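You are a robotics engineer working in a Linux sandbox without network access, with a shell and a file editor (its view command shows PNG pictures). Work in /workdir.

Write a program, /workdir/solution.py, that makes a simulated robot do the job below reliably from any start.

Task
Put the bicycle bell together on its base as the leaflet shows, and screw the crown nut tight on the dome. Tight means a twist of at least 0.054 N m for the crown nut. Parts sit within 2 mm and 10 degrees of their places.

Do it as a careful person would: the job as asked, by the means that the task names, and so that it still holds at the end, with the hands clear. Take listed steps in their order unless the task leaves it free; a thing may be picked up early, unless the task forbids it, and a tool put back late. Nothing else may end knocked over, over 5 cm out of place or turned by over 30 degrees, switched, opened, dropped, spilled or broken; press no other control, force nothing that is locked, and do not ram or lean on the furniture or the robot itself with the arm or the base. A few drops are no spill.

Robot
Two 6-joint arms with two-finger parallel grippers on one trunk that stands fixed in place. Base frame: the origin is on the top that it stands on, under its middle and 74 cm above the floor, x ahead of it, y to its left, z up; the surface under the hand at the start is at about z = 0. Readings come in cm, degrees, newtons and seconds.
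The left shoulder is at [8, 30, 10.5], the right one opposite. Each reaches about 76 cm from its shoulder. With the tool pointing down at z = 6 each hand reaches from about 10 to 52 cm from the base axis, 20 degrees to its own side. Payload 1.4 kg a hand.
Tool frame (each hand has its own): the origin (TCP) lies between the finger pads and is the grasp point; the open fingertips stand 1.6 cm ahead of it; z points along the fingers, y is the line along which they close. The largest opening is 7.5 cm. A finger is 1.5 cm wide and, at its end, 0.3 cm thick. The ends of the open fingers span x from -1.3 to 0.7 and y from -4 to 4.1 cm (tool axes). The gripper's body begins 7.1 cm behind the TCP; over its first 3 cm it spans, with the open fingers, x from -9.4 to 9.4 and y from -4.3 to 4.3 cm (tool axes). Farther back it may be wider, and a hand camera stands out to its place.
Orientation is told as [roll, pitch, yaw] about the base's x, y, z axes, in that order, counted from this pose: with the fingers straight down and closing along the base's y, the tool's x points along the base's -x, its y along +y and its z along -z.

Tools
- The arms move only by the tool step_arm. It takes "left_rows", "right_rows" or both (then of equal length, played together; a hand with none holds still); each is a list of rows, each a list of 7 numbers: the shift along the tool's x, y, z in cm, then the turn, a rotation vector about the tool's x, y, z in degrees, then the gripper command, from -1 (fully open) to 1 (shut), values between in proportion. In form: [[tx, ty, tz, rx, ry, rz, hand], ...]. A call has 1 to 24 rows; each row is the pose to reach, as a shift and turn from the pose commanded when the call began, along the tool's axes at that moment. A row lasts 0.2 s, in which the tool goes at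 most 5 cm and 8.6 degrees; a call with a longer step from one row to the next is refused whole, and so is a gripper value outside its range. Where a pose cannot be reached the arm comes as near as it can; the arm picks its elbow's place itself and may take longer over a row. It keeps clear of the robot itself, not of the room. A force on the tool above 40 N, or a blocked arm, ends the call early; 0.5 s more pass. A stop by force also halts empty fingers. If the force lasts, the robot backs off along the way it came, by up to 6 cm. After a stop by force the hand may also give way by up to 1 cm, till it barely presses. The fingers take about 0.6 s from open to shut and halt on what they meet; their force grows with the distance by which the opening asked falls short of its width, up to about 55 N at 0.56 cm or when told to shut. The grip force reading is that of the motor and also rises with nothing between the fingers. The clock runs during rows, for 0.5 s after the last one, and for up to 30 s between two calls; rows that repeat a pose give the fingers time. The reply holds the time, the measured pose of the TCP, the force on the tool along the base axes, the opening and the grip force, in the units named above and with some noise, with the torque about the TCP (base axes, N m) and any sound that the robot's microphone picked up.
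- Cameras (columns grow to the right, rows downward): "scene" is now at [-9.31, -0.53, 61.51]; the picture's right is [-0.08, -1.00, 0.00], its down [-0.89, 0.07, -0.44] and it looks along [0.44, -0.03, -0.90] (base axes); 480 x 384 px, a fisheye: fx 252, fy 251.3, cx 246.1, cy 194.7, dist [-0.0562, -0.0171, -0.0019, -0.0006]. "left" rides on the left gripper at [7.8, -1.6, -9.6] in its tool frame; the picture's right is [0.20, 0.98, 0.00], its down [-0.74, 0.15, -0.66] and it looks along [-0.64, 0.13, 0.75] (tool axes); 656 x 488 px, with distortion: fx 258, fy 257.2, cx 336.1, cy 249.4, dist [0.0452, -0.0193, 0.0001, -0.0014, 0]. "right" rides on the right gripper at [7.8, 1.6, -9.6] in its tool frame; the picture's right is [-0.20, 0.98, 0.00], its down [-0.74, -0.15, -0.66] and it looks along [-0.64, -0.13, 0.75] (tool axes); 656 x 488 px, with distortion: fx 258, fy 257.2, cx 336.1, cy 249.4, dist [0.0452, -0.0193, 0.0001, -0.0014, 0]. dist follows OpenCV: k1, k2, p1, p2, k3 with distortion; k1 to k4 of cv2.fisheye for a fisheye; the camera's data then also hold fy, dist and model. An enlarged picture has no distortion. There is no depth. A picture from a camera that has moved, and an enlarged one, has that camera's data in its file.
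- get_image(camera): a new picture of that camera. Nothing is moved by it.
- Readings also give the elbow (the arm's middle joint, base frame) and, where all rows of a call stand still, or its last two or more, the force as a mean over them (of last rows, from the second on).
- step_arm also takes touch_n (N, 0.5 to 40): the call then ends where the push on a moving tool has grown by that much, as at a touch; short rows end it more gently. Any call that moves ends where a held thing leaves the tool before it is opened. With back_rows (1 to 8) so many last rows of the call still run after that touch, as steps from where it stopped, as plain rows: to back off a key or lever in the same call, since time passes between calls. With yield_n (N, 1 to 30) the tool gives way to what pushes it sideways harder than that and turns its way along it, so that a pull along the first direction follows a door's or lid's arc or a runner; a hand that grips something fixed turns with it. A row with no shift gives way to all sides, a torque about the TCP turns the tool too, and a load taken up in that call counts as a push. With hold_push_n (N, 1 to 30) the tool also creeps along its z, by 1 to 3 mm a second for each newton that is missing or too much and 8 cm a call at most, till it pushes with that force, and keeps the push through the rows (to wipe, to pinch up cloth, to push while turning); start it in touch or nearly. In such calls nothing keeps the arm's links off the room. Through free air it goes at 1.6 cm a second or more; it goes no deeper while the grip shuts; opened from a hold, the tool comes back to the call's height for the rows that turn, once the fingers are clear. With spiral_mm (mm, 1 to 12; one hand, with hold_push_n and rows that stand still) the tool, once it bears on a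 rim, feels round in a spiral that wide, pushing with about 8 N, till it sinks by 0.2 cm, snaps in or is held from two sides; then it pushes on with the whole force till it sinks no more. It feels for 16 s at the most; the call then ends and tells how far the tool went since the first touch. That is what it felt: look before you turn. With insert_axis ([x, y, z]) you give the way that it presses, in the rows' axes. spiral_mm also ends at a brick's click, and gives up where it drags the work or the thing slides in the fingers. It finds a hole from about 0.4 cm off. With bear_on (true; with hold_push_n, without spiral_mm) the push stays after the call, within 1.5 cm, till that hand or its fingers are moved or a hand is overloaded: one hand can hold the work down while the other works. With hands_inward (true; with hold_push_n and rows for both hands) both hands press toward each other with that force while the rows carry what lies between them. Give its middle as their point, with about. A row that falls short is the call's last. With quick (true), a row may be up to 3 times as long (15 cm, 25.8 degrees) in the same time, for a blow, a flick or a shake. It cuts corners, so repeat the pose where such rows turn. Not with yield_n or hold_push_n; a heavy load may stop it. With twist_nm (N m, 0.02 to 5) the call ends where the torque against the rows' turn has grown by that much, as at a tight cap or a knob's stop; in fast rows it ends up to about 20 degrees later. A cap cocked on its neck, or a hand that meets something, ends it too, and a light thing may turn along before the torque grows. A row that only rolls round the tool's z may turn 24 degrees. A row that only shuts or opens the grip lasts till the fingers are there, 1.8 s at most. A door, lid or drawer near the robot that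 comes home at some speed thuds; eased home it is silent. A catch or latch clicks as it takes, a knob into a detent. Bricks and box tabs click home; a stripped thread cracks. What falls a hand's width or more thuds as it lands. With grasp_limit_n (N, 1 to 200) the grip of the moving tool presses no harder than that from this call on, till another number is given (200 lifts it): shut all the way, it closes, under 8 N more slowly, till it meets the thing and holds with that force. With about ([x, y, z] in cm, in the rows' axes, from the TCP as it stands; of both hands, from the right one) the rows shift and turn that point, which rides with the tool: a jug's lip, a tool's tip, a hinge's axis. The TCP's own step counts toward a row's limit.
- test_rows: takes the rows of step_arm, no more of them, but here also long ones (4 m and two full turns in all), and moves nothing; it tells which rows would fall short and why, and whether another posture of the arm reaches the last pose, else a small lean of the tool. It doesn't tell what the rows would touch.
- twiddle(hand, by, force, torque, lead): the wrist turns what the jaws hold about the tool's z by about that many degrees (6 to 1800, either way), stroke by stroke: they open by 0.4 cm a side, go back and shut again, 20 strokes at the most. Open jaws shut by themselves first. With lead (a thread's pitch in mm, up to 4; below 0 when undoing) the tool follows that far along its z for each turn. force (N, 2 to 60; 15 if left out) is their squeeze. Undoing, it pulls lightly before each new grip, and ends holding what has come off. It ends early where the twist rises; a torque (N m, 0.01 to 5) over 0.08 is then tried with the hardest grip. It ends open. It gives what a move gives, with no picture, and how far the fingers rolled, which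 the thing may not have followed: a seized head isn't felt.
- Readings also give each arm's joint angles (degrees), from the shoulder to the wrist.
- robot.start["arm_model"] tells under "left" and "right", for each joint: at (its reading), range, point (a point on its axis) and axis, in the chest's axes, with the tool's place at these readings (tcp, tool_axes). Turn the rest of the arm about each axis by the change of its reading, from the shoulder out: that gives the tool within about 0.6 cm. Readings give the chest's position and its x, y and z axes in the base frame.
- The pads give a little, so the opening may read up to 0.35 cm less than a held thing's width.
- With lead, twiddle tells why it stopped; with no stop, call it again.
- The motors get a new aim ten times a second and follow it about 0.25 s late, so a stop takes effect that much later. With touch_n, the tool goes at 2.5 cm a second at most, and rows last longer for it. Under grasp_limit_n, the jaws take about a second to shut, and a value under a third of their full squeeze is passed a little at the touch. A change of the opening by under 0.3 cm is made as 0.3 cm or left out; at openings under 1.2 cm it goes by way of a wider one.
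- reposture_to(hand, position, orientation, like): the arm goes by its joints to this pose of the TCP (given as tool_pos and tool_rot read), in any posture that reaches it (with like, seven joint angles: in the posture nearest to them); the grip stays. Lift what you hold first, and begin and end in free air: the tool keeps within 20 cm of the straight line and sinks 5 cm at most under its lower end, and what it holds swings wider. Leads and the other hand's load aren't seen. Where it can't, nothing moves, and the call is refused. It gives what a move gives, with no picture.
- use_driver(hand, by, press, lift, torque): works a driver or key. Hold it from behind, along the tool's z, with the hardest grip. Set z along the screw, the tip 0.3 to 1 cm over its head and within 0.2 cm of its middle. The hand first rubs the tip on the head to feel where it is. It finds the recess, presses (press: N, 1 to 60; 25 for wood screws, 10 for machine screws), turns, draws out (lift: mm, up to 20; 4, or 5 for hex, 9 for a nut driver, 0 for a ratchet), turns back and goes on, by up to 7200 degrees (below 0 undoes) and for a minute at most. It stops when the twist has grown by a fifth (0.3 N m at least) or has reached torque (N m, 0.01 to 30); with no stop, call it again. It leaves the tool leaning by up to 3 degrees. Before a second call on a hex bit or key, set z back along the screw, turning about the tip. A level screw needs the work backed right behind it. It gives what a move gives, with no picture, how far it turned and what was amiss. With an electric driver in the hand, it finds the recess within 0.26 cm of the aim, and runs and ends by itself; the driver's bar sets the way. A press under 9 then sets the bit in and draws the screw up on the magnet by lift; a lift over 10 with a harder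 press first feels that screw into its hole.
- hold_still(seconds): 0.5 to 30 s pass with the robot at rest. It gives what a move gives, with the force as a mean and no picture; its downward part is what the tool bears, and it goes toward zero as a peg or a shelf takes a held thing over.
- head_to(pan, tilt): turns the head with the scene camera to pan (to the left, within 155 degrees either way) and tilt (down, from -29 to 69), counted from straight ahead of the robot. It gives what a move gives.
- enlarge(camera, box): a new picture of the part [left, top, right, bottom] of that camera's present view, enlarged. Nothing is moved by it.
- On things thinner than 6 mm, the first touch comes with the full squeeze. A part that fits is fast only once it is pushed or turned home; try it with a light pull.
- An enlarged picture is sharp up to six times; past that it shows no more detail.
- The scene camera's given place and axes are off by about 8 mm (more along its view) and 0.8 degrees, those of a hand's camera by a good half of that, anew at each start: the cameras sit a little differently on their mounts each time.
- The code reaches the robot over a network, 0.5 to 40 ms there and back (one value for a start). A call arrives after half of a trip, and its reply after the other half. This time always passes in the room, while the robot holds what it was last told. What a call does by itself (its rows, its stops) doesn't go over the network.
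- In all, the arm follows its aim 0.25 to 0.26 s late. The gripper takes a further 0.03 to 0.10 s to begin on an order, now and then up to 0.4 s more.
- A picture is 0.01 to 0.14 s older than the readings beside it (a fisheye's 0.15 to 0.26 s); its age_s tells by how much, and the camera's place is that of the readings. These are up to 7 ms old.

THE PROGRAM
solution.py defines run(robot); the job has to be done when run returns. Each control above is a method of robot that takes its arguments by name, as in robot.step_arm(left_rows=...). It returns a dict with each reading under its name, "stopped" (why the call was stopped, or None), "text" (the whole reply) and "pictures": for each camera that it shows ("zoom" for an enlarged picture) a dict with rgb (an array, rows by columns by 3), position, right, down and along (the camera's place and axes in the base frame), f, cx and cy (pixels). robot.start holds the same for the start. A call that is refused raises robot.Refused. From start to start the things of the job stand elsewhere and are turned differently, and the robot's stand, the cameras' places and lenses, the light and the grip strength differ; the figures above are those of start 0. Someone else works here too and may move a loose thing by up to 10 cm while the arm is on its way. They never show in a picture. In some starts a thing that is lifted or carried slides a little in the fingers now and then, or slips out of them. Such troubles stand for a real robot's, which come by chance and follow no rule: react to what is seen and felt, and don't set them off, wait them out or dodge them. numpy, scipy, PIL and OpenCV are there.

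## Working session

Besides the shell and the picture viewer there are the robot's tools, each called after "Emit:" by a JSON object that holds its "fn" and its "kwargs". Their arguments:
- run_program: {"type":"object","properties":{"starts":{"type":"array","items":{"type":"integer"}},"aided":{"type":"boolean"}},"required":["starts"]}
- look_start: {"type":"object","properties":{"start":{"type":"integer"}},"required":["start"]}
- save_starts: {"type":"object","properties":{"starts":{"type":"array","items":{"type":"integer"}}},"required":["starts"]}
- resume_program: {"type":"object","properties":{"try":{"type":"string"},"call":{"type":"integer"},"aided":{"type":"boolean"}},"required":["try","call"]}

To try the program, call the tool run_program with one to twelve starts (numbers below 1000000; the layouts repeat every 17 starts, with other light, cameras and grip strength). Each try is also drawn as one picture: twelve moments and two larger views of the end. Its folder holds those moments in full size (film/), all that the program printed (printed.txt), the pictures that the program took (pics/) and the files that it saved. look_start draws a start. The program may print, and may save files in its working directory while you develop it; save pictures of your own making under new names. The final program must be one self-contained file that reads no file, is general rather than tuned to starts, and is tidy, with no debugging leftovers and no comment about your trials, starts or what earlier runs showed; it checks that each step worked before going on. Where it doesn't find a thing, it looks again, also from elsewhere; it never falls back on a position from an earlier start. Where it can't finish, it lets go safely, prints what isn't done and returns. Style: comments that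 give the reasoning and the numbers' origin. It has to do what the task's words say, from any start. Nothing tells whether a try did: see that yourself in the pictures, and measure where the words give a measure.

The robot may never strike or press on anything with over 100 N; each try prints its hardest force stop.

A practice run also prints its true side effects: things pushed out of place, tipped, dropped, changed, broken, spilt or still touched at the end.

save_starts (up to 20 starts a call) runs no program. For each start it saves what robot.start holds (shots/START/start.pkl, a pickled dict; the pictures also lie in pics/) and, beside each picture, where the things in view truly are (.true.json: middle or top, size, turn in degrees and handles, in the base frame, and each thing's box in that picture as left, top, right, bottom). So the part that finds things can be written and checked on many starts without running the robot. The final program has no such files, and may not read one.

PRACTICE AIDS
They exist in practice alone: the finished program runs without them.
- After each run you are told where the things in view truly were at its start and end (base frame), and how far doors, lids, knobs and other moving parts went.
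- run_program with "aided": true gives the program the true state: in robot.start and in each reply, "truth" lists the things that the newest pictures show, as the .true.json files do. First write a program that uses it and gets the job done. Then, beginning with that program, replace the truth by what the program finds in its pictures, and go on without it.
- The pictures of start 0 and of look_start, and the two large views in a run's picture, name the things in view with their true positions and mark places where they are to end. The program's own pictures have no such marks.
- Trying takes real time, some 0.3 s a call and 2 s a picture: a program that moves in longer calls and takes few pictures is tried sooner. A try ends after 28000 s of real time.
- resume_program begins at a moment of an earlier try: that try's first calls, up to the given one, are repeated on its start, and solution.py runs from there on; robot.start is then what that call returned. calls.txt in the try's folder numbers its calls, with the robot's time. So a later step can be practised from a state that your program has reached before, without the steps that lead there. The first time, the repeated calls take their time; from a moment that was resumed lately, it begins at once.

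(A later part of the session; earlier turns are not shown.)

```bash
cd /workdir; cat src/40_arm.py src/25_parts.py
```

```text
# ----------------------------------------------------------------------------------------------
# The arms: their kinematics, what their readings get wrong, and their moves.
# ----------------------------------------------------------------------------------------------

class Trouble(Exception):
    """A step didn't work out."""


class NoWay(Trouble):
    """A hand can't get somewhere, and hasn't tried."""


class Lost(Trouble):
    """A part is nowhere to be seen."""


class Chain:
    """An arm's joints as robot.start gives them. Its methods work on many poses at once."""

    def __init__(self, start, side):
        model, chest = start["arm_model"][side], pose(start["chest position"], np.transpose(start["chest axes"]))
        self.used = used = norm(model["axis"], axis=1) > 0.5
        self.rest, self.limits = np.array(model["at"])[used], np.array(model["range"])[used]
        self.points = apply(chest, np.array(model["point"])[used])
        self.axes = unit(np.array(model["axis"])[used] @ chest[:3, :3].T)
        self.tool = chest @ pose(model["tcp"], Rotation.from_matrix(np.transpose(model["tool_axes"])).as_matrix())
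        self.crosses = np.cross(np.eye(3), self.axes[:, None])

    def forward(self, angles):
        """The tool's poses, and a point on each joint's axis and that axis."""
        turns = np.radians(np.atleast_2d(angles) - self.rest)[..., None, None]
        spins = np.eye(3) + np.sin(turns) * self.crosses + (1 - np.cos(turns)) * (self.crosses @ self.crosses)
        T, points, axes = np.tile(np.eye(4), (len(turns), 1, 1)), [], []
        for spin, point, axis in zip(spins.swapaxes(0, 1), self.points, self.axes):
            points.append(T[:, :3, :3] @ point + T[:, :3, 3])
            axes.append(T[:, :3, :3] @ axis)
            T[:, :3, :3] = T[:, :3, :3] @ spin
            T[:, :3, 3] = points[-1] - T[:, :3, :3] @ point
        return T @ self.tool, np.stack(points, 1), np.stack(axes, 1)

    def guess(self, poses):
        """The first and the last joint are nearly upright, so they follow the bearing and the yaw."""
        angles = np.tile(self.rest, (len(poses), 1))
        swing = np.degrees(np.arctan2(*(poses[:, :2, 3] - self.points[0, :2]).T[::-1]))
        angles[:, 0] += swing
        angles[:, -1] += wrap(swing - yaw_of(poses @ inv(self.tool)))
        return angles

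    def inverse(self, poses, near=None):
        """Joint angles in the posture of the start, by Newton's method; NaN where there are none."""
        poses = np.reshape(poses, (-1, 4, 4))
        angles, busy = self.guess(poses) if near is None else near.copy(), np.arange(len(poses))
        for _ in range(25):
            T, points, axes = self.forward(angles[busy])
            turn = Rotation.from_matrix(poses[busy, :3, :3] @ T[:, :3, :3].swapaxes(1, 2)).as_rotvec()
            miss = np.c_[poses[busy, :3, 3] - T[:, :3, 3], 10 * turn]
            J = np.concatenate([np.cross(axes, T[:, None, :3, 3] - points), 10 * axes], 2)
            step = np.linalg.solve(J @ J.swapaxes(1, 2) + 1e-3 * np.eye(6), J @ miss[..., None])[..., 0]
            angles[busy] += np.degrees(step * 0.4 / np.maximum(np.abs(step).max(1, keepdims=True), 0.4))
            busy = busy[norm(miss, axis=1) > 1e-2]
            if not len(busy):
                break
        angles[busy] = np.nan
        return self.rest + wrap(angles - self.rest)

    def leeway(self, angles):
        """The degrees that the tightest joint has left."""
        return np.nan_to_num(np.minimum(angles - self.limits[:, 0], self.limits[:, 1] - angles).min(-1), nan=-99)


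class Arm:
    """One arm. Poses given to it and told by it are true ones, unless they are called readings or aims.

    The readings' errors are learnt by a Kalman filter from every sight of the bell's base. Its state
    holds an offset for each joint, a shift and turn of the whole arm, one of the hand, and the play
    of the joints, which is forgotten as the arm moves. With their spreads as below, that tells the
    hand's place to about 0.5 mm and 0.15 degrees.
    """

    SPREAD = np.array([0.5, 0.5, 0.7, 3.0, 1.5, 2.0, 2.0, 1.5, 0.3, 0.8, 0.6, 2.0,
                       0.1, 0.1, 0.2, 0.4, 0.4, 0.4, 0.06, 0.06, 0.04, 0.15, 0.15, 0.15])
    PLAY = slice(18, 24)

    def __init__(self, robot, side):
        self.robot, self.side, self.chain = robot, side, Chain(robot.start, side)
        self.state, self.covariance = np.zeros(24), np.diag(self.SPREAD ** 2)
        self.lens, self.cast = robot.start["pictures"][side], np.zeros(2)
        self.outward = np.sign(self.chain.points[0, 1])
        self.angles = None
        self.read(robot.start)
        self.aim, self.opening = self.reading, 7.5
        self.mount = inv(self.reading) @ camera_pose(self.lens)

    def read(self, reply):
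        turn = Rotation.from_euler("xyz", reply[self.side + "_tool_rot"], degrees=True).as_matrix()
        self.reading = pose(reply[self.side + "_tool_pos"], turn @ FINGERS_DOWN)
        self.width, self.force = reply[self.side + "_gripper_width"], np.array(reply[self.side + "_ft_force"])
        self.twist = -self.reading[:3, 2] @ reply[self.side + "_ft_torque"]
        # The pose is told more finely than the joints' angles are.
        coarse = np.array([reply[self.side + "_joint angles"]], float)[:, self.chain.used]
        before, self.angles = self.angles, self.chain.inverse(self.reading, coarse)[0]
        if before is not None:
            kept = np.ones(24)
            kept[self.PLAY] = np.exp(-norm(self.angles - before) / 8.0)
            self.state *= kept
            self.covariance = self.covariance * np.outer(kept, kept) + np.diag(self.SPREAD ** 2 * (1 - kept ** 2))

    def ends(self, state):
        """The errors of the whole arm and of the hand, as poses."""
        shoulder = self.chain.points[0]
        return (pose(shoulder + state[6:9] + state[18:21], state[9:12]) @ pose(-shoulder),
                pose(state[12:15], state[15:18] + state[21:24]))

    def poses_at(self, angles, state=None):
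        state = self.state if state is None else state
        whole, hand = self.ends(state)
        return whole @ self.chain.forward(angles + state[:6])[0] @ hand

    def angles_for(self, poses):
        whole, hand = self.ends(self.state)
        return self.chain.inverse(inv(whole) @ np.array(poses) @ inv(hand)) - self.state[:6]

    def leeway(self, angles):
        """The degrees that the tightest joint has left: its motor, and its link, which is known 1 degree less well."""
        leeway = self.chain.leeway(angles)
        k = np.nonzero(leeway > 0)[0]
        if len(k):
            links = self.chain.inverse(self.poses_at(angles[k]), angles[k])
            leeway[k] = np.minimum(leeway[k], self.chain.leeway(links) - 1.0)
        return leeway

    @property
    def tool(self):
        return self.poses_at(self.angles)[0]

    def solid(self, angles=None):
        """The hand and, roughly, the links."""
        angles = self.angles if angles is None else angles
        joints = self.chain.forward(angles)[1][0]
        solid = (fingers(self.width) + block(*BODY[0]) + block(*BODY[1])).at(self.poses_at(angles)[0])
        for start, end in zip(joints[:4], joints[1:5]):
            solid += tube(start, end, ARM_RADIUS)
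        return solid.mute()

    def doubt(self, shift, yaw):
        """Allows for the base, which poses are counted from, to have moved on the table by about that much."""
        self.covariance[[6, 7, 11], [6, 7, 11]] += np.square([shift, shift, yaw])

    def learn(self, bell, fit):
        """Takes in that the base, whose pose is `bell`, seemed to be at fit.T."""
        seen = inv(self.tool) @ fit.T
        for _ in range(2):
            def miss(state):
                return offset(bell, self.poses_at(self.angles, state)[0] @ seen)
            H = np.stack([miss(self.state + step) - miss(self.state) for step in np.eye(24) * 0.01], 1) / 0.01
            gain = self.covariance @ H.T @ inv(H @ self.covariance @ H.T + 2 * fit.covariance)
            self.state = self.state - gain @ miss(self.state)
            self.covariance = self.covariance - gain @ H @ self.covariance

    def look(self, point, span):
        picture = enlarged(self.robot, self.side, self.lens, self.tool @ self.mount, self.cast, point, span)
        if picture is None:
            raise Trouble(f"{np.round(point)} is out of the {self.side} camera's view")
        return picture

    def aim_for(self, T):
        aim = self.chain.forward(self.angles_for(T))[0][0]
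        if np.isnan(aim).any():
            raise NoWay(f"the {self.side} hand can't reach {np.round(T[:3, 3], 1)}")
        return aim

    def send(self, control, aims, **options):
        """Hands aims to one of the robot's controls, as rows."""
        grip = float(np.clip(1 - self.opening / 3.75, -1, 1))
        rows = [[*map(float, offset(self.aim, aim)), grip] for aim in aims]
        try:
            return control(**{self.side + "_rows": rows}, **options)
        except self.robot.Refused as refusal:
            raise Trouble(f"a move was refused: {refusal}") from None

    def shortfall(self, aims):
        """The robot's own word on why the arm wouldn't get through the aims; empty if it would."""
        text = self.send(self.robot.test_rows, aims[::-(len(aims) // 24 + 1)][::-1])["text"]
        note("oracle", text)
        return text if "fall short" in text else ""

    def play(self, aims, opening=None, **options):
        """Sends the motors through the aims, one a row."""
        self.opening = self.opening if opening is None else opening
        for first in range(0, len(aims), 24):
            reply = self.send(self.robot.step_arm, aims[first:first + 24], **options)
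            self.read(reply)
            self.aim = aims[first:first + 24][-1]
            if reply["stopped"] or "out of reach" in reply["text"]:
                note("stopped", reply["text"])
                self.aim = self.reading
                raise Trouble(f"the {self.side} hand stopped short ({reply['stopped'] or 'out of reach'})")

    def path(self, corners, pace=3.0):
        """Aims that lead straight, in joint angles, from corner to corner, by about `pace` cm a row at the most."""
        aims, here = [], self.chain.inverse(self.aim, self.angles[None])[0]
        for corner in corners:
            fine = self.chain.forward(np.linspace(here, corner, 9))[0]
            steps = np.array([offset(a, b) for a, b in zip(fine, fine[1:])])
            # A row may go 5 cm and 8.6 degrees; 2 degrees count as 1 cm.
            rows = int(8 * max(norm(steps[:, :3], axis=1).max(), norm(steps[:, 3:], axis=1).max() / 2) / pace) + 1
            aims += list(self.chain.forward(np.linspace(here, corner, rows + 1)[1:])[0])
            here = corner
        return aims + aims[-1:]

    def swing(self, aims):
        """A move through free air, where the hand comes to rest within 0.2 cm and 0.8 degrees of its aim.

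        If it is a little further off, the robot has trimmed the aim; if it is much further, it has met something.
        """
        self.play(aims)
        lag = offset(self.reading, self.aim)
        note("lag", lag)
        if norm(lag[:3]) > 2.0:
            self.aim = self.reading
            raise Trouble(f"the {self.side} hand was held up on its way")
        self.aim = self.reading @ pose(np.clip(lag[:3], -0.2, 0.2), np.clip(lag[3:], -0.8, 0.8))

    def glide(self, aim, pace=2.0):
        """A short move to an aim, straight in the room."""
        way = offset(self.aim, aim)
        rows = int(max(norm(way[:3]), norm(way[3:]) / 2) / pace) + 1
        self.play([self.aim @ pose(way[:3] * k / rows, way[3:] * k / rows) for k in range(1, rows + 1)] + [aim])

    def nudge(self, shift, turn=(0, 0, 0), pivot=None, pace=2.0):
        """Moves the hand by so much, along and about the room's axes.

        The hand's lag behind its aim is kept, as friction needs it, but no more of it than makes about
        6 N: the arm gives 1 mm for 2 N downward and for 0.7 N sideways.
        """
        tool, lag = self.tool, self.aim[:3, 3] - self.reading[:3, 3]
        goal = shifted(swung(tool, tool[:3, 3] if pivot is None else pivot, turn), shift)
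        aim = self.aim_for(goal) @ inv(self.reading) @ self.aim
        self.glide(shifted(aim, np.clip(lag, (-0.6, -0.6, -0.3), (0.6, 0.6, 1.5)) - lag), pace)

    def settle(self, T, point, tolerance=0.03, pace=2.0):
        """Moves until the tool's `point` is where pose T has it; friction leaves each move about 1 mm off."""
        for attempt in range(6):
            here = apply(self.tool, point)
            miss, turn = apply(T, point) - here, rotvec(T[:3, :3] @ self.tool[:3, :3].T)
            if norm(miss) < tolerance and norm(turn) < 0.6:
                break
            self.nudge(miss * (1.0 if attempt == 0 else 0.7), turn * (norm(turn) > 0.4), here, pace)

    def open_to(self, opening):
        self.play([self.aim] * 3, min(opening, 7.5))

    def grasp(self, force):
        self.play([self.aim] * 3, 0.0, grasp_limit_n=force)

# Colours, as bounds on log(red / green), log(blue / green) and the log of the brightness over that of
# the surroundings. The board's wood has these values; the table's are about (0.2, -0.2).
WOOD = (0.235, -0.36)
RED, BLUE = [(0.55, -9, -9), (9, 9, 9)], [(-9, 0.08, -9), (-0.06, 9, 9)]
BRASS, CREAM = [(-0.1, -9, -9), (0.55, -0.48, 9)], [(-0.08, -0.27, 0.15), (0.2, 0.08, 9)]
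BLACK, GREY = [(-0.15, -0.3, -9), (0.24, 0.2, -0.2)], [(-0.2, -0.13, -9), (0.14, 0.3, 0.05)]
CHROME = [(-9, -0.15, -0.2), (0.11, 9, 9)]
TAKE_PLAY, RELEASE_PLAY = 0.7, 0.4  # how much wider than a part the fingers are before and after holding it
CARRY_FORCE = 20  # N: ample for parts of a few grams, and a third of the full squeeze


class Part:
    """A part, the ways it can lie, and the ways to hold it and to put it in.

    spins: how many turns about its z leave it looking the same; two_faced: so does turning it over.
    holds: (point between the pads, yaw of the hand, width, rolls of the hand) in the part's frame.
    depths: how far the fingertips may pass that point, the best one first.
    holes: where its holes lie. rise: how far above its seat it meets the pins' tops.
    drop: how far above its seat it is let go, so that the fingertips stay off what lies below.
    roll: by how many degrees it may be rolled about its x and still go onto its pins.
    """

    def __init__(self, name, solid, colour, spins, holds, depths, holes, rise, drop, two_faced=False, roll=0.0):
        self.name, self.solid, self.colour, self.rise, self.drop, self.roll = name, solid, colour, rise, drop, roll
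        self.middle, self.size, self.round, self.two_faced = solid.middle(), solid.size(), spins > 2, two_faced
        self.holes = at_height(np.array(holes, float), 0.0)
        self.spins = np.array([level(0, 0, 0, 360.0 * k / spins) for k in range(spins)])
        self.dots = solid.dots(0.1 if self.size < 5 else 0.25)
        self.girth = 0.85 * np.sqrt(np.ptp(self.dots, axis=0)[:2].prod())
        grips, hull = [], thinned(self.dots, 0.2)
        for rank, (point, yaw, width, rolls) in enumerate(holds):
            for roll, depth, pitch in product(rolls, depths, range(-180, 180, 5)):
                # The flat end of a finger has its middle 0.06 from the TCP.
                grip = hand_pose(point, yaw, pitch, roll) @ pose((-0.06, 0, depth - TIP))
                if hand_gap(apply(inv(grip), hull), width + 0.4, width + TAKE_PLAY, 7.0).min() > 0:
                    grips.append((grip, width, 0.1 * rank + 0.02 * abs(roll) + 2.0 * (depths[0] - depth)))
        self.grips, self.widths, self.flaws = map(np.array, zip(*grips))
        # It can rest on those faces of its hull that its centre lies over.
        planes = ConvexHull(np.unique(solid.triangles.reshape(-1, 3), axis=0) - self.dots.mean(0)).equations
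        planes = planes[np.argsort(-planes[:, 3])]
        stable = np.array([(planes[:, :3] @ (-p[3] * p[:3]) + planes[:, 3]).max() < 1e-4 for p in planes])
        self.rests = self.unlike([UP, *-planes[stable, :3]])

    def unlike(self, ups):
        """Of directions in the part's frame, those that differ by over 25 degrees from all before them."""
        kept = []
        for up in ups:
            alike = self.spins[:, :3, :3] @ up
            if (up[2] > -0.1 or not self.two_faced) and all(angle_between(alike, other).min() > 25 for other in kept):
                kept.append(unit(up))
        return kept

    def lying(self, up, yaws=None):
        """Its poses with that direction of its own up, its middle over the origin and its lowest point at z = 0."""
        T = pose(turn=turn_between(up, UP)) @ pose(-self.middle)
        if yaws is None:
            period = 360.0 / len(self.spins) if abs(up[2]) > 0.99 else 360.0
            yaws = np.arange(0, period, min(10.0, period / 3))
        return np.array([level(0, 0, -apply(T, self.dots)[:, 2].min(), yaw) @ T for yaw in yaws])

    def like(self, T, other):
        """The pose that looks the same as T and is turned the least from the other one."""
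        if self.round:
            return T @ level(0, 0, 0, yaw_of(inv(T) @ other))
        options = T @ self.spins
        return options[np.einsum("nij,ij->n", options[:, :3, :3], other[:3, :3]).argmax()]


def kit():
    """The parts in the leaflet's order."""
    centre, square, rolls = [(0, 0)], [0], (0, 6, -6, 11, -11)
    pad = [((-2.645, 0, z), yaw + half, width, square) for z, yaw, width in ((0.5, 0, 1.4), (0.7, 90, 0.91))
           for half in (0, 180)]
    coil = [((x, 0, 0.3), 0, 0.58, rolls) for x in (0, 0.3, -0.3, 0.6, -0.6)]
    return [
        Part("thumb lever", lever_solid(), RED, 1, pad, (0.38, 0.2), centre, PIN_TOP, 0.08),
        Part("lever spring", spring_solid(), BLACK, 2, coil + [((0, 0, 0.1), 90, 3.22, square)], (0.18, 0.12),
             [(-SPRING_EYE, 0), (SPRING_EYE, 0)], HOOK_TOP - 0.255, 0.08, roll=16.0),
        Part("double gear", gear_solid(), CREAM, 26, [((0, 0, 0.45), 0, 1.8, square)], (0.2, 0.12), centre, PIN_TOP, 0.12),
        Part("keeper link", link_solid(), BLUE, 2,
             [((0, 0, 0.16), 90, 2.88, square)] + [((x, 0, 0.16), 0, 0.77, square) for x in (0.9, -0.9)], (0.2, 0.12),
             [(-LINK_EYE, 0), (LINK_EYE, 0)], PIN_TOP - 0.6, 0.12, two_faced=True),
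        Part("rotor arm", rotor_solid(), GREY, 2, [((0, 0, 1.15), 0, 1.11, square), ((0, 0, 1.15), 90, 4.31, square)],
             (0.3, 0.15), centre, POST_TOP, 0.2),
        *[Part(name, ring_solid(), BRASS, 24, [((0, 0, 0.18), 0, 1.3, square)], (0.22, 0.12), centre, 0.6, 0.15,
               two_faced=True) for name in ("first striker ring", "second striker ring")],
        Part("bell dome", dome_solid(), CHROME, 24, [((0, 0, 0.55), 0, 5.8, square)], (0.38, 0.25), centre, 0.9, 0.1),
        Part("crown nut", nut_solid(), BRASS, 24, [((0, 0, 0.55), 0, 1.42, square)], (0.38, 0.25), centre,
             POST_TOP - NUT_SEAT, THREAD_TOP - NUT_SEAT),
    ]
```

```bash
cd /workdir; cat dev/lg.sh; for s in 136 137 139 141 143 144 145 146 147 149 151 152; do echo "== $s"; grep -c . runs/026_start$s/log.txt; tail -1 runs/026_start$s/calls.txt | cut -c1-80; grep -E "^(FINAL|TROUBLE|UNSEATED)" runs/026_start$s/log.txt | cut -c1-140; done
```

```text
#!/bin/bash
# compact log: lg.sh run [from-pattern] [lines]
grep -v -e "^still" -e "^best seat 0.03" runs/$1/log.txt | awk '!(/ base (left|right) / && $7>0.62) && !(/check base/ && $7>0.6)' | sed -E 's/([0-9]\.[0-9]{2})[0-9]{4,}/\1/g; s/ +/ /g; s/\[ /[/g; s/ \]/]/g; s/ c[0-9]+ / /' | cut -c1-${W:-190} | sed -n "/${2:-.}/,\$p" | head -${3:-80}
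== 136
551
835 1110.3 s step_arm
FINAL thumb lever [ 0.    0.01 -0.   -0.1   0.18 -0.07] 0.7529597751343856
FINAL lever spring [-0.02  0.05  0.01 -0.13 -0.4  -0.42] 0.7649075823606397
FINAL double gear [ 0.02 -0.01  0.01  0.18  0.03 -0.  ] 0.7556029067839158
FINAL keeper link [ 0.02  0.01  0.01 -0.38 -0.02  0.02] 0.9171124648653126
FINAL rotor arm [ 0.01  0.03  0.04  0.46 -0.03 -0.28] 0.8172913585572456
TROUBLE first striker ring the left hand has no free way
FINAL first striker ring [ 0.1  -0.   -0.01 -0.97  1.95  0.  ] 0.7729629091710319
FINAL second striker ring [-0.01  0.01  0.04  0.08  0.07  0.  ] 0.8241301228839422
TROUBLE bell dome the right hand has no free way
FINAL bell dome [ 0.    0.02  0.01  0.75 -0.42 -0.  ] 0.8233596713706822
FINAL crown nut [-0.   -0.01  0.01 -0.48  0.56  0.  ] 0.8463474347708608
== 137
619
1054 1404.1 s step_arm
FINAL thumb lever [-0.   -0.02 -0.   -0.03  0.07  0.17] 0.7805147963668488
FINAL lever spring [0.01 0.02 0.02 1.19 0.11 0.39] 0.8080931876171539
TROUBLE double gear the right hand stopped short (out of reach)
FINAL keeper link [-0.03  0.02  0.01 -0.13 -0.1  -0.04] 0.882583190770092
FINAL rotor arm [ 0.   -0.03  0.04 -0.25  0.06 -0.38] 0.7763712467827705
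FINAL first striker ring [ 0.   -0.04 -0.01  0.53  2.59  0.  ] 0.7797835586385723
FINAL second striker ring [-0.07 -0.02  0.04  0.1   0.07  0.  ] 0.7659601265356804
TROUBLE bell dome the right hand has no free way
FINAL bell dome [-0.    0.   -0.01  0.12 -0.17  0.  ] 0.8015923040994808
TROUBLE crown nut the nut doesn't take the thread
FINAL crown nut [ 0.02 -0.05 -0.   -0.14  0.5  -0.  ] 0.7085817035831543
== 139
733
1321 1457.9 s step_arm
FINAL thumb lever [-0.01  0.   -0.   -0.07  0.11 -1.14] 0.7783779170345603
TROUBLE lever spring the left hand stopped short (stopped in row 4 (left hand): the held thing left the tool; the commanded pose is now the 
FINAL lever spring [ 0.05  0.02  0.02  0.65  0.01 -0.4 ] 0.8027318838738277
FINAL double gear [-0.02 -0.    0.02 -0.04  0.08  0.  ] 0.7872235366154439
TROUBLE keeper link the keeper link doesn't go on
FINAL keeper link [ 0.03 -0.    0.01 -0.09  0.04  0.43] 0.9272561879096336
FINAL rotor arm [-0.   -0.    0.04 -0.54  0.03 -0.01] 0.8246460038778739
FINAL first striker ring [ 0.01  0.03 -0.02  0.29  2.54  0.  ] 0.8322762304171177
FINAL second striker ring [-0.03 -0.02  0.04  0.12 -0.   -0.  ] 0.7987916615533277
FINAL bell dome [ 0.03 -0.   -0.01 -0.14 -0.5   0.  ] 0.8287624610233614
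TROUBLE crown nut the left camera doesn't find the base where it was
TROUBLE crown nut the left camera doesn't find the base where it was
TROUBLE crown nut the left hand has no free way
TROUBLE crown nut the left camera doesn't find the base where it was
TROUBLE crown nut the left camera doesn't find the base where it was
TROUBLE crown nut the left camera doesn't find the base where it was
TROUBLE crown nut the left camera doesn't find the base where it was
TROUBLE crown nut the left hand has no free way
TROUBLE crown nut the left camera doesn't find the base where it was
== 141
693
1054 1360.7 s step_arm
FINAL thumb lever [-0.01  0.    0.   -0.05 -0.05 -0.2 ] 0.7982228988611154
FINAL lever spring [ 0.05  0.05 -0.06  7.47 -0.75 -1.04] 0.5951462837504495
TROUBLE lever spring the lever spring doesn't sit in its place
TROUBLE lever spring the fingers missed the lever spring
FINAL lever spring [-0.03 -0.04  0.02  0.04  0.11  0.29] 0.7719987075929622
FINAL double gear [ 0.01  0.01  0.02 -0.14  0.26 -0.  ] 0.7575519123447919
FINAL keeper link [-0.02 -0.03  0.01 -0.2  -0.03  0.03] 0.9057347517512215
FINAL rotor arm [ 0.   -0.    0.04 -0.7   0.05 -0.39] 0.7779385981369685
FINAL first striker ring [ 0.12 -0.02 -0.02  1.04  2.26 -0.  ] 0.801040222901282
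FINAL second striker ring [ 0.02  0.03  0.04  0.16 -0.07  0.  ] 0.7924178273497755
FINAL bell dome [ 0.02  0.01 -0.    0.   -0.3   0.  ] 0.7818246593707875
FINAL crown nut [-0.02 -0.    0.01  0.1   0.46 -0.  ] 0.8247283956779285
== 143
648
1012 1170.3 s step_arm
FINAL thumb lever [-0.01  0.   -0.   -0.18  0.1   0.14] 0.7608805343110385
TROUBLE lever spring the left hand stopped short (stopped in row 2 (left hand): the held thing left the tool; the commanded pose is now the 
TROUBLE lever spring the fingers missed the lever spring
FINAL lever spring [ 0.03 -0.06  0.01 -0.87  0.03 -0.15] 0.7974537904964677
FINAL double gear [-0.01 -0.    0.02 -0.15  0.39 -0.  ] 0.7560271853137899
TROUBLE keeper link the left hand has no free way
FINAL keeper link [ 0.03  0.02  0.02  0.19 -0.19 -0.05] 0.9221932305508079
FINAL rotor arm [-0.01  0.03  0.04  0.4  -0.03  0.19] 0.823526589676559
FINAL first striker ring [ 0.06 -0.05 -0.01 -0.12  2.14 -0.  ] 0.8311283104258143
FINAL second striker ring [ 0.05  0.02  0.03  0.27  0.41 -0.  ] 0.7951761111620943
FINAL bell dome [ 0.06 -0.01 -0.01 -0.14 -1.59  0.  ] 0.7563806063879202
FINAL crown nut [ 0.01  0.01 -0.    0.11 -0.53  0.  ] 0.7874949000406235
== 144
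537
766 981.4 s step_arm
FINAL thumb lever [-0.   -0.01  0.   -0.15 -0.01 -0.04] 0.8081119107551166
TROUBLE lever spring the lever spring isn't where it was seen
FINAL lever spring [-0.04  0.04  0.02  1.35 -0.11 -0.08] 0.8145962298613326
FINAL double gear [-0.    0.01  0.01  0.04  0.07 -0.  ] 0.7533237884500212
FINAL keeper link [-0.03 -0.01  0.01 -0.22 -0.12  0.41] 0.9093321219307574
FINAL rotor arm [ 0.   -0.02  0.05  0.16  0.01 -0.16] 0.819714351672962
FINAL first striker ring [ 0.11 -0.01 -0.02  0.08  2.87 -0.  ] 0.7975720022231899
FINAL second striker ring [ 0.   -0.01  0.04  0.18  0.14 -0.  ] 0.7833305257747223
FINAL bell dome [0.01 0.07 0.   1.98 0.06 0.  ] 0.8390062281903587
FINAL crown nut [-0.01 -0.01  0.02  0.22  0.32 -0.  ] 0.8201239273195293
== 145
384
941 1955.6 s step_arm
FINAL thumb lever [-0.01  0.01 -0.   -0.15 -0.05 -0.12] 0.7870966249290713
TROUBLE lever spring the fingers don't get around the lever spring
TROUBLE lever spring the lever spring isn't where it was seen
TROUBLE lever spring the left hand stopped short (stopped in row 2 (left hand): the force on the tool passed its limit at 48 N (the readings
TROUBLE lever spring the fingers missed the lever spring
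TROUBLE lever spring no hand can take the lever spring as it lies
TROUBLE lever spring the lever spring isn't to be found
== 146
325
835 1293.1 s step_arm
FINAL thumb lever [-0.02 -0.01 -0.   -0.08 -0.07 -0.31] 0.7996223627823924
TROUBLE lever spring no hand can take the lever spring as it lies
TROUBLE lever spring no hand can take the lever spring as it lies
TROUBLE lever spring the fingers don't get around the lever spring
TROUBLE lever spring the fingers don't get around the lever spring
TROUBLE lever spring the lever spring isn't in the fingers as it was
== 147
724
1177 1783.6 s step_arm
FINAL thumb lever [ 0.01 -0.01 -0.   -0.24  0.13 -2.79] 0.7589939971747578
FINAL lever spring [ 0.01  0.05  0.02 -0.38  0.02  0.1 ] 0.7617160709466388
FINAL double gear [ 0.01  0.02  0.01  0.1   0.05 -0.  ] 0.7832950109840271
TROUBLE keeper link the left hand has no free way
FINAL keeper link [-0.    0.01  0.01  0.22 -0.19  0.05] 0.9223664132184991
FINAL rotor arm [ 0.02  0.    0.04  0.21  0.03 -0.14] 0.8090513053683102
FINAL first striker ring [ 0.02  0.09 -0.02 -1.15  2.35  0.  ] 0.8379705637015028
FINAL second striker ring [-0.06  0.02  0.04 -0.1  -0.11  0.  ] 0.8275740948698542
TROUBLE bell dome the right camera doesn't find the base where it was
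FINAL bell dome [-0.05  0.05 -0.01  1.81  1.52 -0.  ] 0.8117691320345293
TROUBLE crown nut the crown nut isn't where it was seen
TROUBLE crown nut the left hand stopped short (out of reach)
TROUBLE crown nut the left hand stopped short (out of reach)
FINAL crown nut [ 0.    0.    0.01  0.06 -0.45 -0.  ] 0.8115053908697903
== 149
548
1147 1692.7 s step_arm
TROUBLE thumb lever the left hand stopped short (stopped in row 4 (left hand): the held thing left the tool; the commanded pose is now the m
FINAL thumb lever [ 0.01  0.01  0.    0.01 -0.04 -1.03] 0.7757444761087645
FINAL lever spring [ 0.    0.    0.02  1.19 -0.38 -1.  ] 0.7998673908511689
FINAL double gear [ 0.01 -0.01  0.01  0.02  0.14 -0.  ] 0.7753524678765292
FINAL keeper link [ 0.01 -0.02  0.01 -0.21 -0.    0.05] 0.9276990429587045
FINAL rotor arm [-0.01  0.02  0.04  0.04  0.02  0.4 ] 0.8239492463903403
TROUBLE first striker ring the first striker ring isn't where it was seen
TROUBLE first striker ring no hand can take the first striker ring as it lies
TROUBLE first striker ring the left hand has no free way
FINAL first striker ring [ 0.05  0.01 -0.01 -1.08  2.17  0.  ] 0.8041483041845935
TROUBLE second striker ring the second striker ring isn't where it was seen
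TROUBLE second striker ring the second striker ring isn't where it was seen
TROUBLE second striker ring the second striker ring isn't where it was seen
TROUBLE second striker ring the second striker ring isn't to be found
TROUBLE second striker ring the second striker ring isn't where it was seen
== 151
578
1005 1260.8 s step_arm
FINAL thumb lever [ 0.    0.02 -0.   -0.08  0.08 -0.1 ] 0.8020592339631124
FINAL lever spring [ 0.04 -0.05  0.03 -0.68  0.08  0.35] 0.7959409931304785
FINAL double gear [-0.01 -0.01  0.02  0.08  0.39 -0.  ] 0.8170920338881222
TROUBLE keeper link the left hand has no free way
FINAL keeper link [-0.01  0.01  0.01  0.05 -0.11  0.01] 0.9475811663251881
FINAL rotor arm [-0.02  0.    0.04  0.21 -0.01  0.25] 0.8567399821438098
FINAL first striker ring [ 0.11  0.02 -0.02 -0.69  2.31  0.  ] 0.8107942434232889
FINAL second striker ring [ 0.01 -0.02  0.04  0.07  0.01 -0.  ] 0.8373758020809051
FINAL bell dome [ 0.   -0.01 -0.01 -0.24  0.07  0.  ] 0.8248169620879785
FINAL crown nut [ 0.01 -0.01 -0.05 -0.31  0.05 -0.  ] 0.7955149898457488
== 152
593
857 1151.7 s step_arm
FINAL thumb lever [ 0.   -0.01 -0.   -0.2   0.1  -0.55] 0.76292927224848
FINAL lever spring [ 0.02 -0.01  0.02  1.36 -0.01 -0.22] 0.7718126566141918
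FINAL double gear [-0.   -0.01  0.01  0.08 -0.07 -0.  ] 0.7518715956227158
FINAL keeper link [ 0.    0.    0.01 -0.36 -0.12 -0.1 ] 0.9188095692749494
TROUBLE rotor arm the rotor arm can't go in as it is held
FINAL rotor arm [0.   0.03 0.04 0.34 0.01 0.58] 0.8157015612356284
UNSEATED thumb lever
FINAL thumb lever [-0.01 -0.02  0.   -0.19  0.02 -0.38] 0.7735355921929757
FINAL first striker ring [-0.09 -0.01 -0.01 -0.14 -2.09 -0.  ] 0.7937359728540747
FINAL second striker ring [0.04 0.01 0.03 0.01 0.18 0.  ] 0.7583075123363792
FINAL bell dome [ 0.03 -0.07 -0.01 -2.58 -0.94  0.  ] 0.7960354308197053
FINAL crown nut [ 0.   -0.01  0.01 -0.75 -0.58 -0.  ] 0.780072588708037
```

```bash
cd /workdir; W=200 dev/lg.sh 026_start139 "FINAL bell dome" 90
```

```text
FINAL bell dome [0.03 -0. -0.01 -0.14 -0.5 0.] 0.82
#372 t914 base left sup 0.24 n 19 [-0.14 0.83 0.9 -0.06 -0.01 -0.01]
#373 t914 inspect crown nut 1.18 t0 sup 0.76 n 375 [-0.18 0.34 0.21 -0.06 -0.01 7.61]
PLAN crown nut left m3.02 sl0.0 pl1.4 [35.47 19.35 0.03] t0 [-0. -0. 8.] [0. 0. 60.] [0. 0. 0.17]
#374 t926 part crown nut sup 0.76 n 375 [-0.84 -0.04 0.31 -0.01 -0.05 -1.2]
#375 t927 part crown nut sup 0.73 n 375 [-0.08 -0.12 0.01 -0.01 -0.05 1.51]
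#376 t932 part crown nut sup 0.75 n 375 [-0. 0.06 -0.05 -0.04 -0.02 -1.86]
grasped 1.32 1.42 [-0.01 0.03 0.03 0.18 -0.2 -0.01]
stand by right 4.65 34.93
oracle left hand would fall short: row 1, 2, 8, 9 (row 1: joint 6 at its end (1 is at the shoulder); short by 7.6 cm and 131.0 degrees; another posture of the arm reaches the last pose)
#377 t944 base left sup 0.58 n 96 [-0.38 -0.57 0.12 -0.52 -0.18 0.24]
TROUBLE crown nut the left camera doesn't find the base where it was
lay down crown nut [28.06 18. 1.91] 0.0
lag [0.17 -0.2 0.38 -0.09 0.36 0.35]
#379 t975 inspect crown nut 1.20 t0 sup 0.80 n 375 [0.89 -0.14 0.27 -0.05 0.02 10.88]
PLAN crown nut left m3.02 sl0.0 pl1.4 [28.88 18.23 0.02] t0 [-0. 0. 11.] [0. 0. 60.] [0. 0. 0.17]
lag [0.13 -0.19 -0.38 0.6 0.2 0.3]
#380 t991 part crown nut sup 0.73 n 375 [-0.95 -0.18 0.28 0.01 -0.06 -0.82]
#381 t994 part crown nut sup 0.73 n 375 [-0.05 0.01 -0.02 -0.02 -0.04 -0.27]
#382 t999 part crown nut sup 0.73 n 375 [-0.01 0. 0.04 -0.02 -0.02 -1.8]
grasped 1.32 1.42 [-0.1 -0. 0.03 -0.16 0.49 -0.33]
stand by right 4.58 35.05
oracle left hand would fall short: row 1, 2, 8, 9 (row 1: joint 6 at its end (1 is at the shoulder); short by 7.7 cm and 131.0 degrees; another posture of the arm reaches the last pose)
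#383 t1010 base left sup 0.43 n 157 [-0.34 -0.89 0.19 1.19 0.04 0.1]
TROUBLE crown nut the left camera doesn't find the base where it was
lay down crown nut [28.08 18. 1.85] 8.53e-07
#386 t1039 inspect crown nut 1.20 t0 sup 0.76 n 375 [1.07 -0.05 0.07 -0.04 0.02 3.25]
PLAN crown nut left m3.02 sl0.0 pl1.4 [28.93 17.85 0.03] t0 [-0. 0. 48.] [0. 0. 60.] [0. 0. 0.17]
oracle left hand would fall short: row 16 (row 16: joint 6 at its end (1 is at the shoulder); short by 0.3 cm and 163.0 degrees; another posture of the arm reaches the last pose)
oracle left hand would fall short: row 17, 18 (row 17: joint 6 at its end (1 is at the shoulder); short by 0.4 cm and 163.0 degrees; another posture of the arm reaches the last pose)
oracle left hand would fall short: row 17, 18, 19 (row 17: joint 6 at its end (1 is at the shoulder); short by 0.6 cm and 162.0 degrees; another posture of the arm reaches the last pose)
oracle left hand would fall short: row 18, 19, 20 (row 18: joint 6 at its end (1 is at the shoulder); short by 0.8 cm and 165.0 degrees; another posture of the arm reaches the last pose)
oracle left hand would fall short: row 18, 19, 20, 21 (row 18: joint 6 at its end (1 is at the shoulder); short by 0.5 cm and 162.0 degrees; another posture of the arm reaches the last pose)
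PLAN crown nut left m3.02 sl0.0 pl1.4 [28.93 17.85 0.03] t0 [0. 0. 78.] [0. 0. 60.] [0. 0. 0.17]
oracle left hand would fall short: row 16, 17, 18, 19 (row 16: joint 6 at its end (1 is at the shoulder); short by 0.5 cm and 159.0 degrees; another posture of the arm reaches the last pose)
oracle left hand would fall short: row 17, 18, 19, 20, 21 (row 17: joint 6 at its end (1 is at the shoulder); short by 0.5 cm and 158.0 degrees; another posture of the arm reaches the last pose)
oracle left hand would fall short: row 17, 18, 19, 20, 21 (row 17: joint 6 at its end (1 is at the shoulder); short by 0.5 cm and 152.0 degrees; another posture of the arm reaches the last pose)
oracle left hand would fall short: row 17, 18, 19, 20, 21, 22 (row 17: joint 6 at its end (1 is at the shoulder); short by 0.5 cm and 158.0 degrees; another posture of the arm reaches the last pose)
oracle left hand would fall short: row 18, 19, 20, 21, 22, 23 (row 18: joint 6 at its end (1 is at the shoulder); short by 0.5 cm and 151.0 degrees; another posture of the arm reaches the last pose)
PLAN crown nut left m3.02 sl0.0 pl1.4 [28.93 17.85 0.03] t0 [0. -0. -132.] [0. 0. 60.] [0. 0. 0.17]
#387 t1054 part crown nut sup 0.71 n 375 [-0.29 -0.13 0.27 0.01 -0.05 5.27]
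#388 t1055 part crown nut sup 0.72 n 375 [-0. -0.06 0. -0.01 -0.02 -0.14]
#389 t1061 part crown nut sup 0.74 n 375 [-0.05 -0.04 0.05 -0.04 0.03 -2.76]
#390 t1062 part crown nut sup 0.73 n 375 [-0.05 -0.01 -0.01 -0.03 0. -2.25]
grasped 1.32 1.42 [-0.04 0.04 0.01 -0.04 0.09 0.25]
oracle left hand would fall short: row 18, 19, 20 (row 18: joint 6 at its end (1 is at the shoulder); short by 0.6 cm and 127.0 degrees; another posture of the arm reaches the last pose)
oracle left hand would fall short: row 19, 20, 21 (row 19: joint 6 at its end (1 is at the shoulder); short by 0.6 cm and 127.0 degrees; another posture of the arm reaches the last pose)
oracle left hand would fall short: row 20, 21, 22 (row 20: joint 4 at its end (1 is at the shoulder); short by 1.3 cm and 272.0 degrees; another posture of the arm reaches the last pose)
oracle left hand would fall short: row 20, 21, 22, 23 (row 20: joint 4 at its end (1 is at the shoulder); short by 1.6 cm and 289.0 degrees; another posture of the arm reaches the last pose)
oracle left hand would fall short: row 20, 21, 22 (row 20: joint 6 at its end (1 is at the shoulder); short by 0.6 cm and 113.0 degrees; another posture of the arm reaches the last pose)
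TROUBLE crown nut the left hand has no free way
lay down crown nut [28.1 17.99 1.93] 8.53e-07
#392 t1090 inspect crown nut 1.12 t0 sup 0.75 n 375 [0.3 -0.11 0.01 -0.01 -0.07 1.72]
PLAN crown nut left m3.02 sl0.0 pl1.4 [28.41 17.95 0.02] t0 [0. 0. -103.] [0. 0. 60.] [0. 0. 0.17]
#393 t1103 part crown nut sup 0.71 n 375 [-0.45 0.48 0.29 0.03 -0.02 2.28]
#394 t1105 part crown nut sup 0.75 n 375 [-0.04 -0.06 0.05 -0.02 0. -0.93]
#395 t1111 part crown nut sup 0.72 n 375 [0.02 0.01 -0.03 -0.03 0. -2.45]
grasped 1.32 1.42 [-0.08 -0.02 -0.05 0.15 0.04 -0.08]
stand by right 4.60 34.92
oracle left hand would fall short: row 1, 2, 8, 9 (row 1: joint 6 at its end (1 is at the shoulder); short by 7.6 cm and 131.0 degrees; another posture of the arm reaches the last pose)
#396 t1126 base left sup 0.41 n 70 [-0.49 0.25 -0.09 -0.08 -0.7 0.63]
TROUBLE crown nut the left camera doesn't find the base where it was
stopped ['time_s: 1137.5', "left joints allow a turn about the tool's z of: [150.0, -90.0]", 'stopped in row 16 (left hand): the held thing left the tool; the commanded pose is now the measured one']
#398 t1144 scan crown nut 1.45 sup 0.87 n 90 [0.76 20.04 -7.18 0.28 -0.7 17.54]
#400 t1154 inspect crown nut 1.10 t0 sup 0.75 n 375 [0.06 0.11 0.24 0.05 0. 1.8]
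PLAN crown nut left m3.02 sl0.0 pl1.4 [28.96 17.74 0.02] t0 [0. 0. -73.] [0. 0. 60.] [0. 0. 0.17]
#401 t1165 part crown nut sup 0.74 n 375 [-0.83 -0.04 0.26 0.03 -0.05 -0.68]
#402 t1166 part crown nut sup 0.73 n 375 [-0.14 0.02 0.05 -0.02 -0.01 -1.77]
#403 t1168 part crown nut sup 0.72 n 375 [0.01 -0. 0.02 -0.02 -0.04 -2.48]
#404 t1172 part crown nut sup 0.75 n 375 [0.06 -0.13 0.03 -0.04 0.03 -2.13]
#405 t1178 part crown nut sup 0.76 n 375 [-0.01 0.01 0. -0.04 0.04 -2.58]
grasped 1.32 1.42 [-0.05 0.06 -0.02 0.26 -0.05 0.21]
stand by right 4.61 34.90
oracle left hand would fall short: row 1, 2, 8, 9 (row 1: joint 6 at its end (1 is at the shoulder); short by 7.6 cm and 131.0 degrees; another posture of the arm reaches the last pose)
#406 t1193 base left sup 0.42 n 65 [-0.35 0.05 0.15 -0.31 0.63 -0.04]
TROUBLE crown nut the left camera doesn't find the base where it was
lag [0.35 -0.44 -0.34 0.1 0.8 0.6]
lay down crown nut [28.09 18. 1.91] 0.0
#409 t1219 inspect crown nut 1.19 t0 sup 0.79 n 375 [1.02 -0.01 0.09 -0.04 -0.04 2.92]
PLAN crown nut left m3.02 sl0.0 pl1.4 [29.11 17.81 0.02] t0 [-0. -0. -42.] [0. 0. 60.] [0. 0. 0.17]
#410 t1229 part crown nut sup 0.74 n 375 [-0.88 -0.15 0.28 0.03 -0.05 -4.07]
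#411 t1230 part crown nut sup 0.73 n 375 [-0.06 0.13 0.05 0.01 -0.03 -2.79]
#412 t1236 part crown nut sup 0.74 n 375 [-0.05 -0.03 -0.03 -0.01 0. -3.49]
grasped 1.34 1.42 [-0.1 -0.05 0.06 0.33 0.02 -0.05]
lag [-0.35 -0.25 0.07 -0.29 0.59 0.44]
stand by right 4.81 35.24
oracle left hand would fall short: row 1, 2, 8, 9 (row 1: joint 6 at its end (1 is at the shoulder); short by 7.6 cm and 131.0 degrees; another posture of the arm reaches the last pose)
#413 t1250 base left sup 0.36 n 72 [-0.48 0.09 0.1 -0.28 -0.28 0.08]
TROUBLE crown nut the left camera doesn't find the base where it was
lay down crown nut [28.15 18.01 1.89] 0.0
```

```bash
cd /workdir; ls runs/026_start139/n3[78]*.jpg; cat mont.py; python3 - <<'E'
import cv2,numpy as np
ims=[cv2.resize(cv2.imread(f'runs/026_start139/n{k}_0.jpg'),(600,450)) for k in (377,383,396,406)]
cv2.imwrite('v.png',np.vstack([np.hstack(ims[:2]),np.hstack(ims[2:])]))
E
```

```text
runs/026_start139/n372_0.jpg
runs/026_start139/n373_0.jpg
runs/026_start139/n374_0.jpg
runs/026_start139/n375_0.jpg
runs/026_start139/n376_0.jpg
runs/026_start139/n377_0.jpg
runs/026_start139/n379_0.jpg
runs/026_start139/n380_0.jpg
runs/026_start139/n381_0.jpg
runs/026_start139/n382_0.jpg
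runs/026_start139/n383_0.jpg
runs/026_start139/n386_0.jpg
runs/026_start139/n387_0.jpg
runs/026_start139/n388_0.jpg
runs/026_start139/n389_0.jpg
import sys, cv2, numpy as np
def mont(files, out, cols=3, scale=1.0, label=True):
    ims=[cv2.imread(f) if isinstance(f,str) else f for f in files]
    if scale!=1: ims=[cv2.resize(i,None,fx=scale,fy=scale,interpolation=cv2.INTER_AREA if scale<1 else cv2.INTER_CUBIC) for i in ims]
    h=max(i.shape[0] for i in ims); w=max(i.shape[1] for i in ims)
    rows=(len(ims)+cols-1)//cols
    M=np.zeros((rows*h,cols*w,3),np.uint8)
    for k,i in enumerate(ims):
        r,c=divmod(k,cols); M[r*h:r*h+i.shape[0],c*w:c*w+i.shape[1]]=i
        if label and isinstance(files[k],str): cv2.putText(M,'/'.join(files[k].split('/')[-2:])[-40:],(c*w+3,r*h+12),0,0.4,(0,255,255),1)
    cv2.imwrite(out,M)
if __name__=='__main__':
    mont(sys.argv[4:],sys.argv[1],int(sys.argv[2]),float(sys.argv[3]))
```

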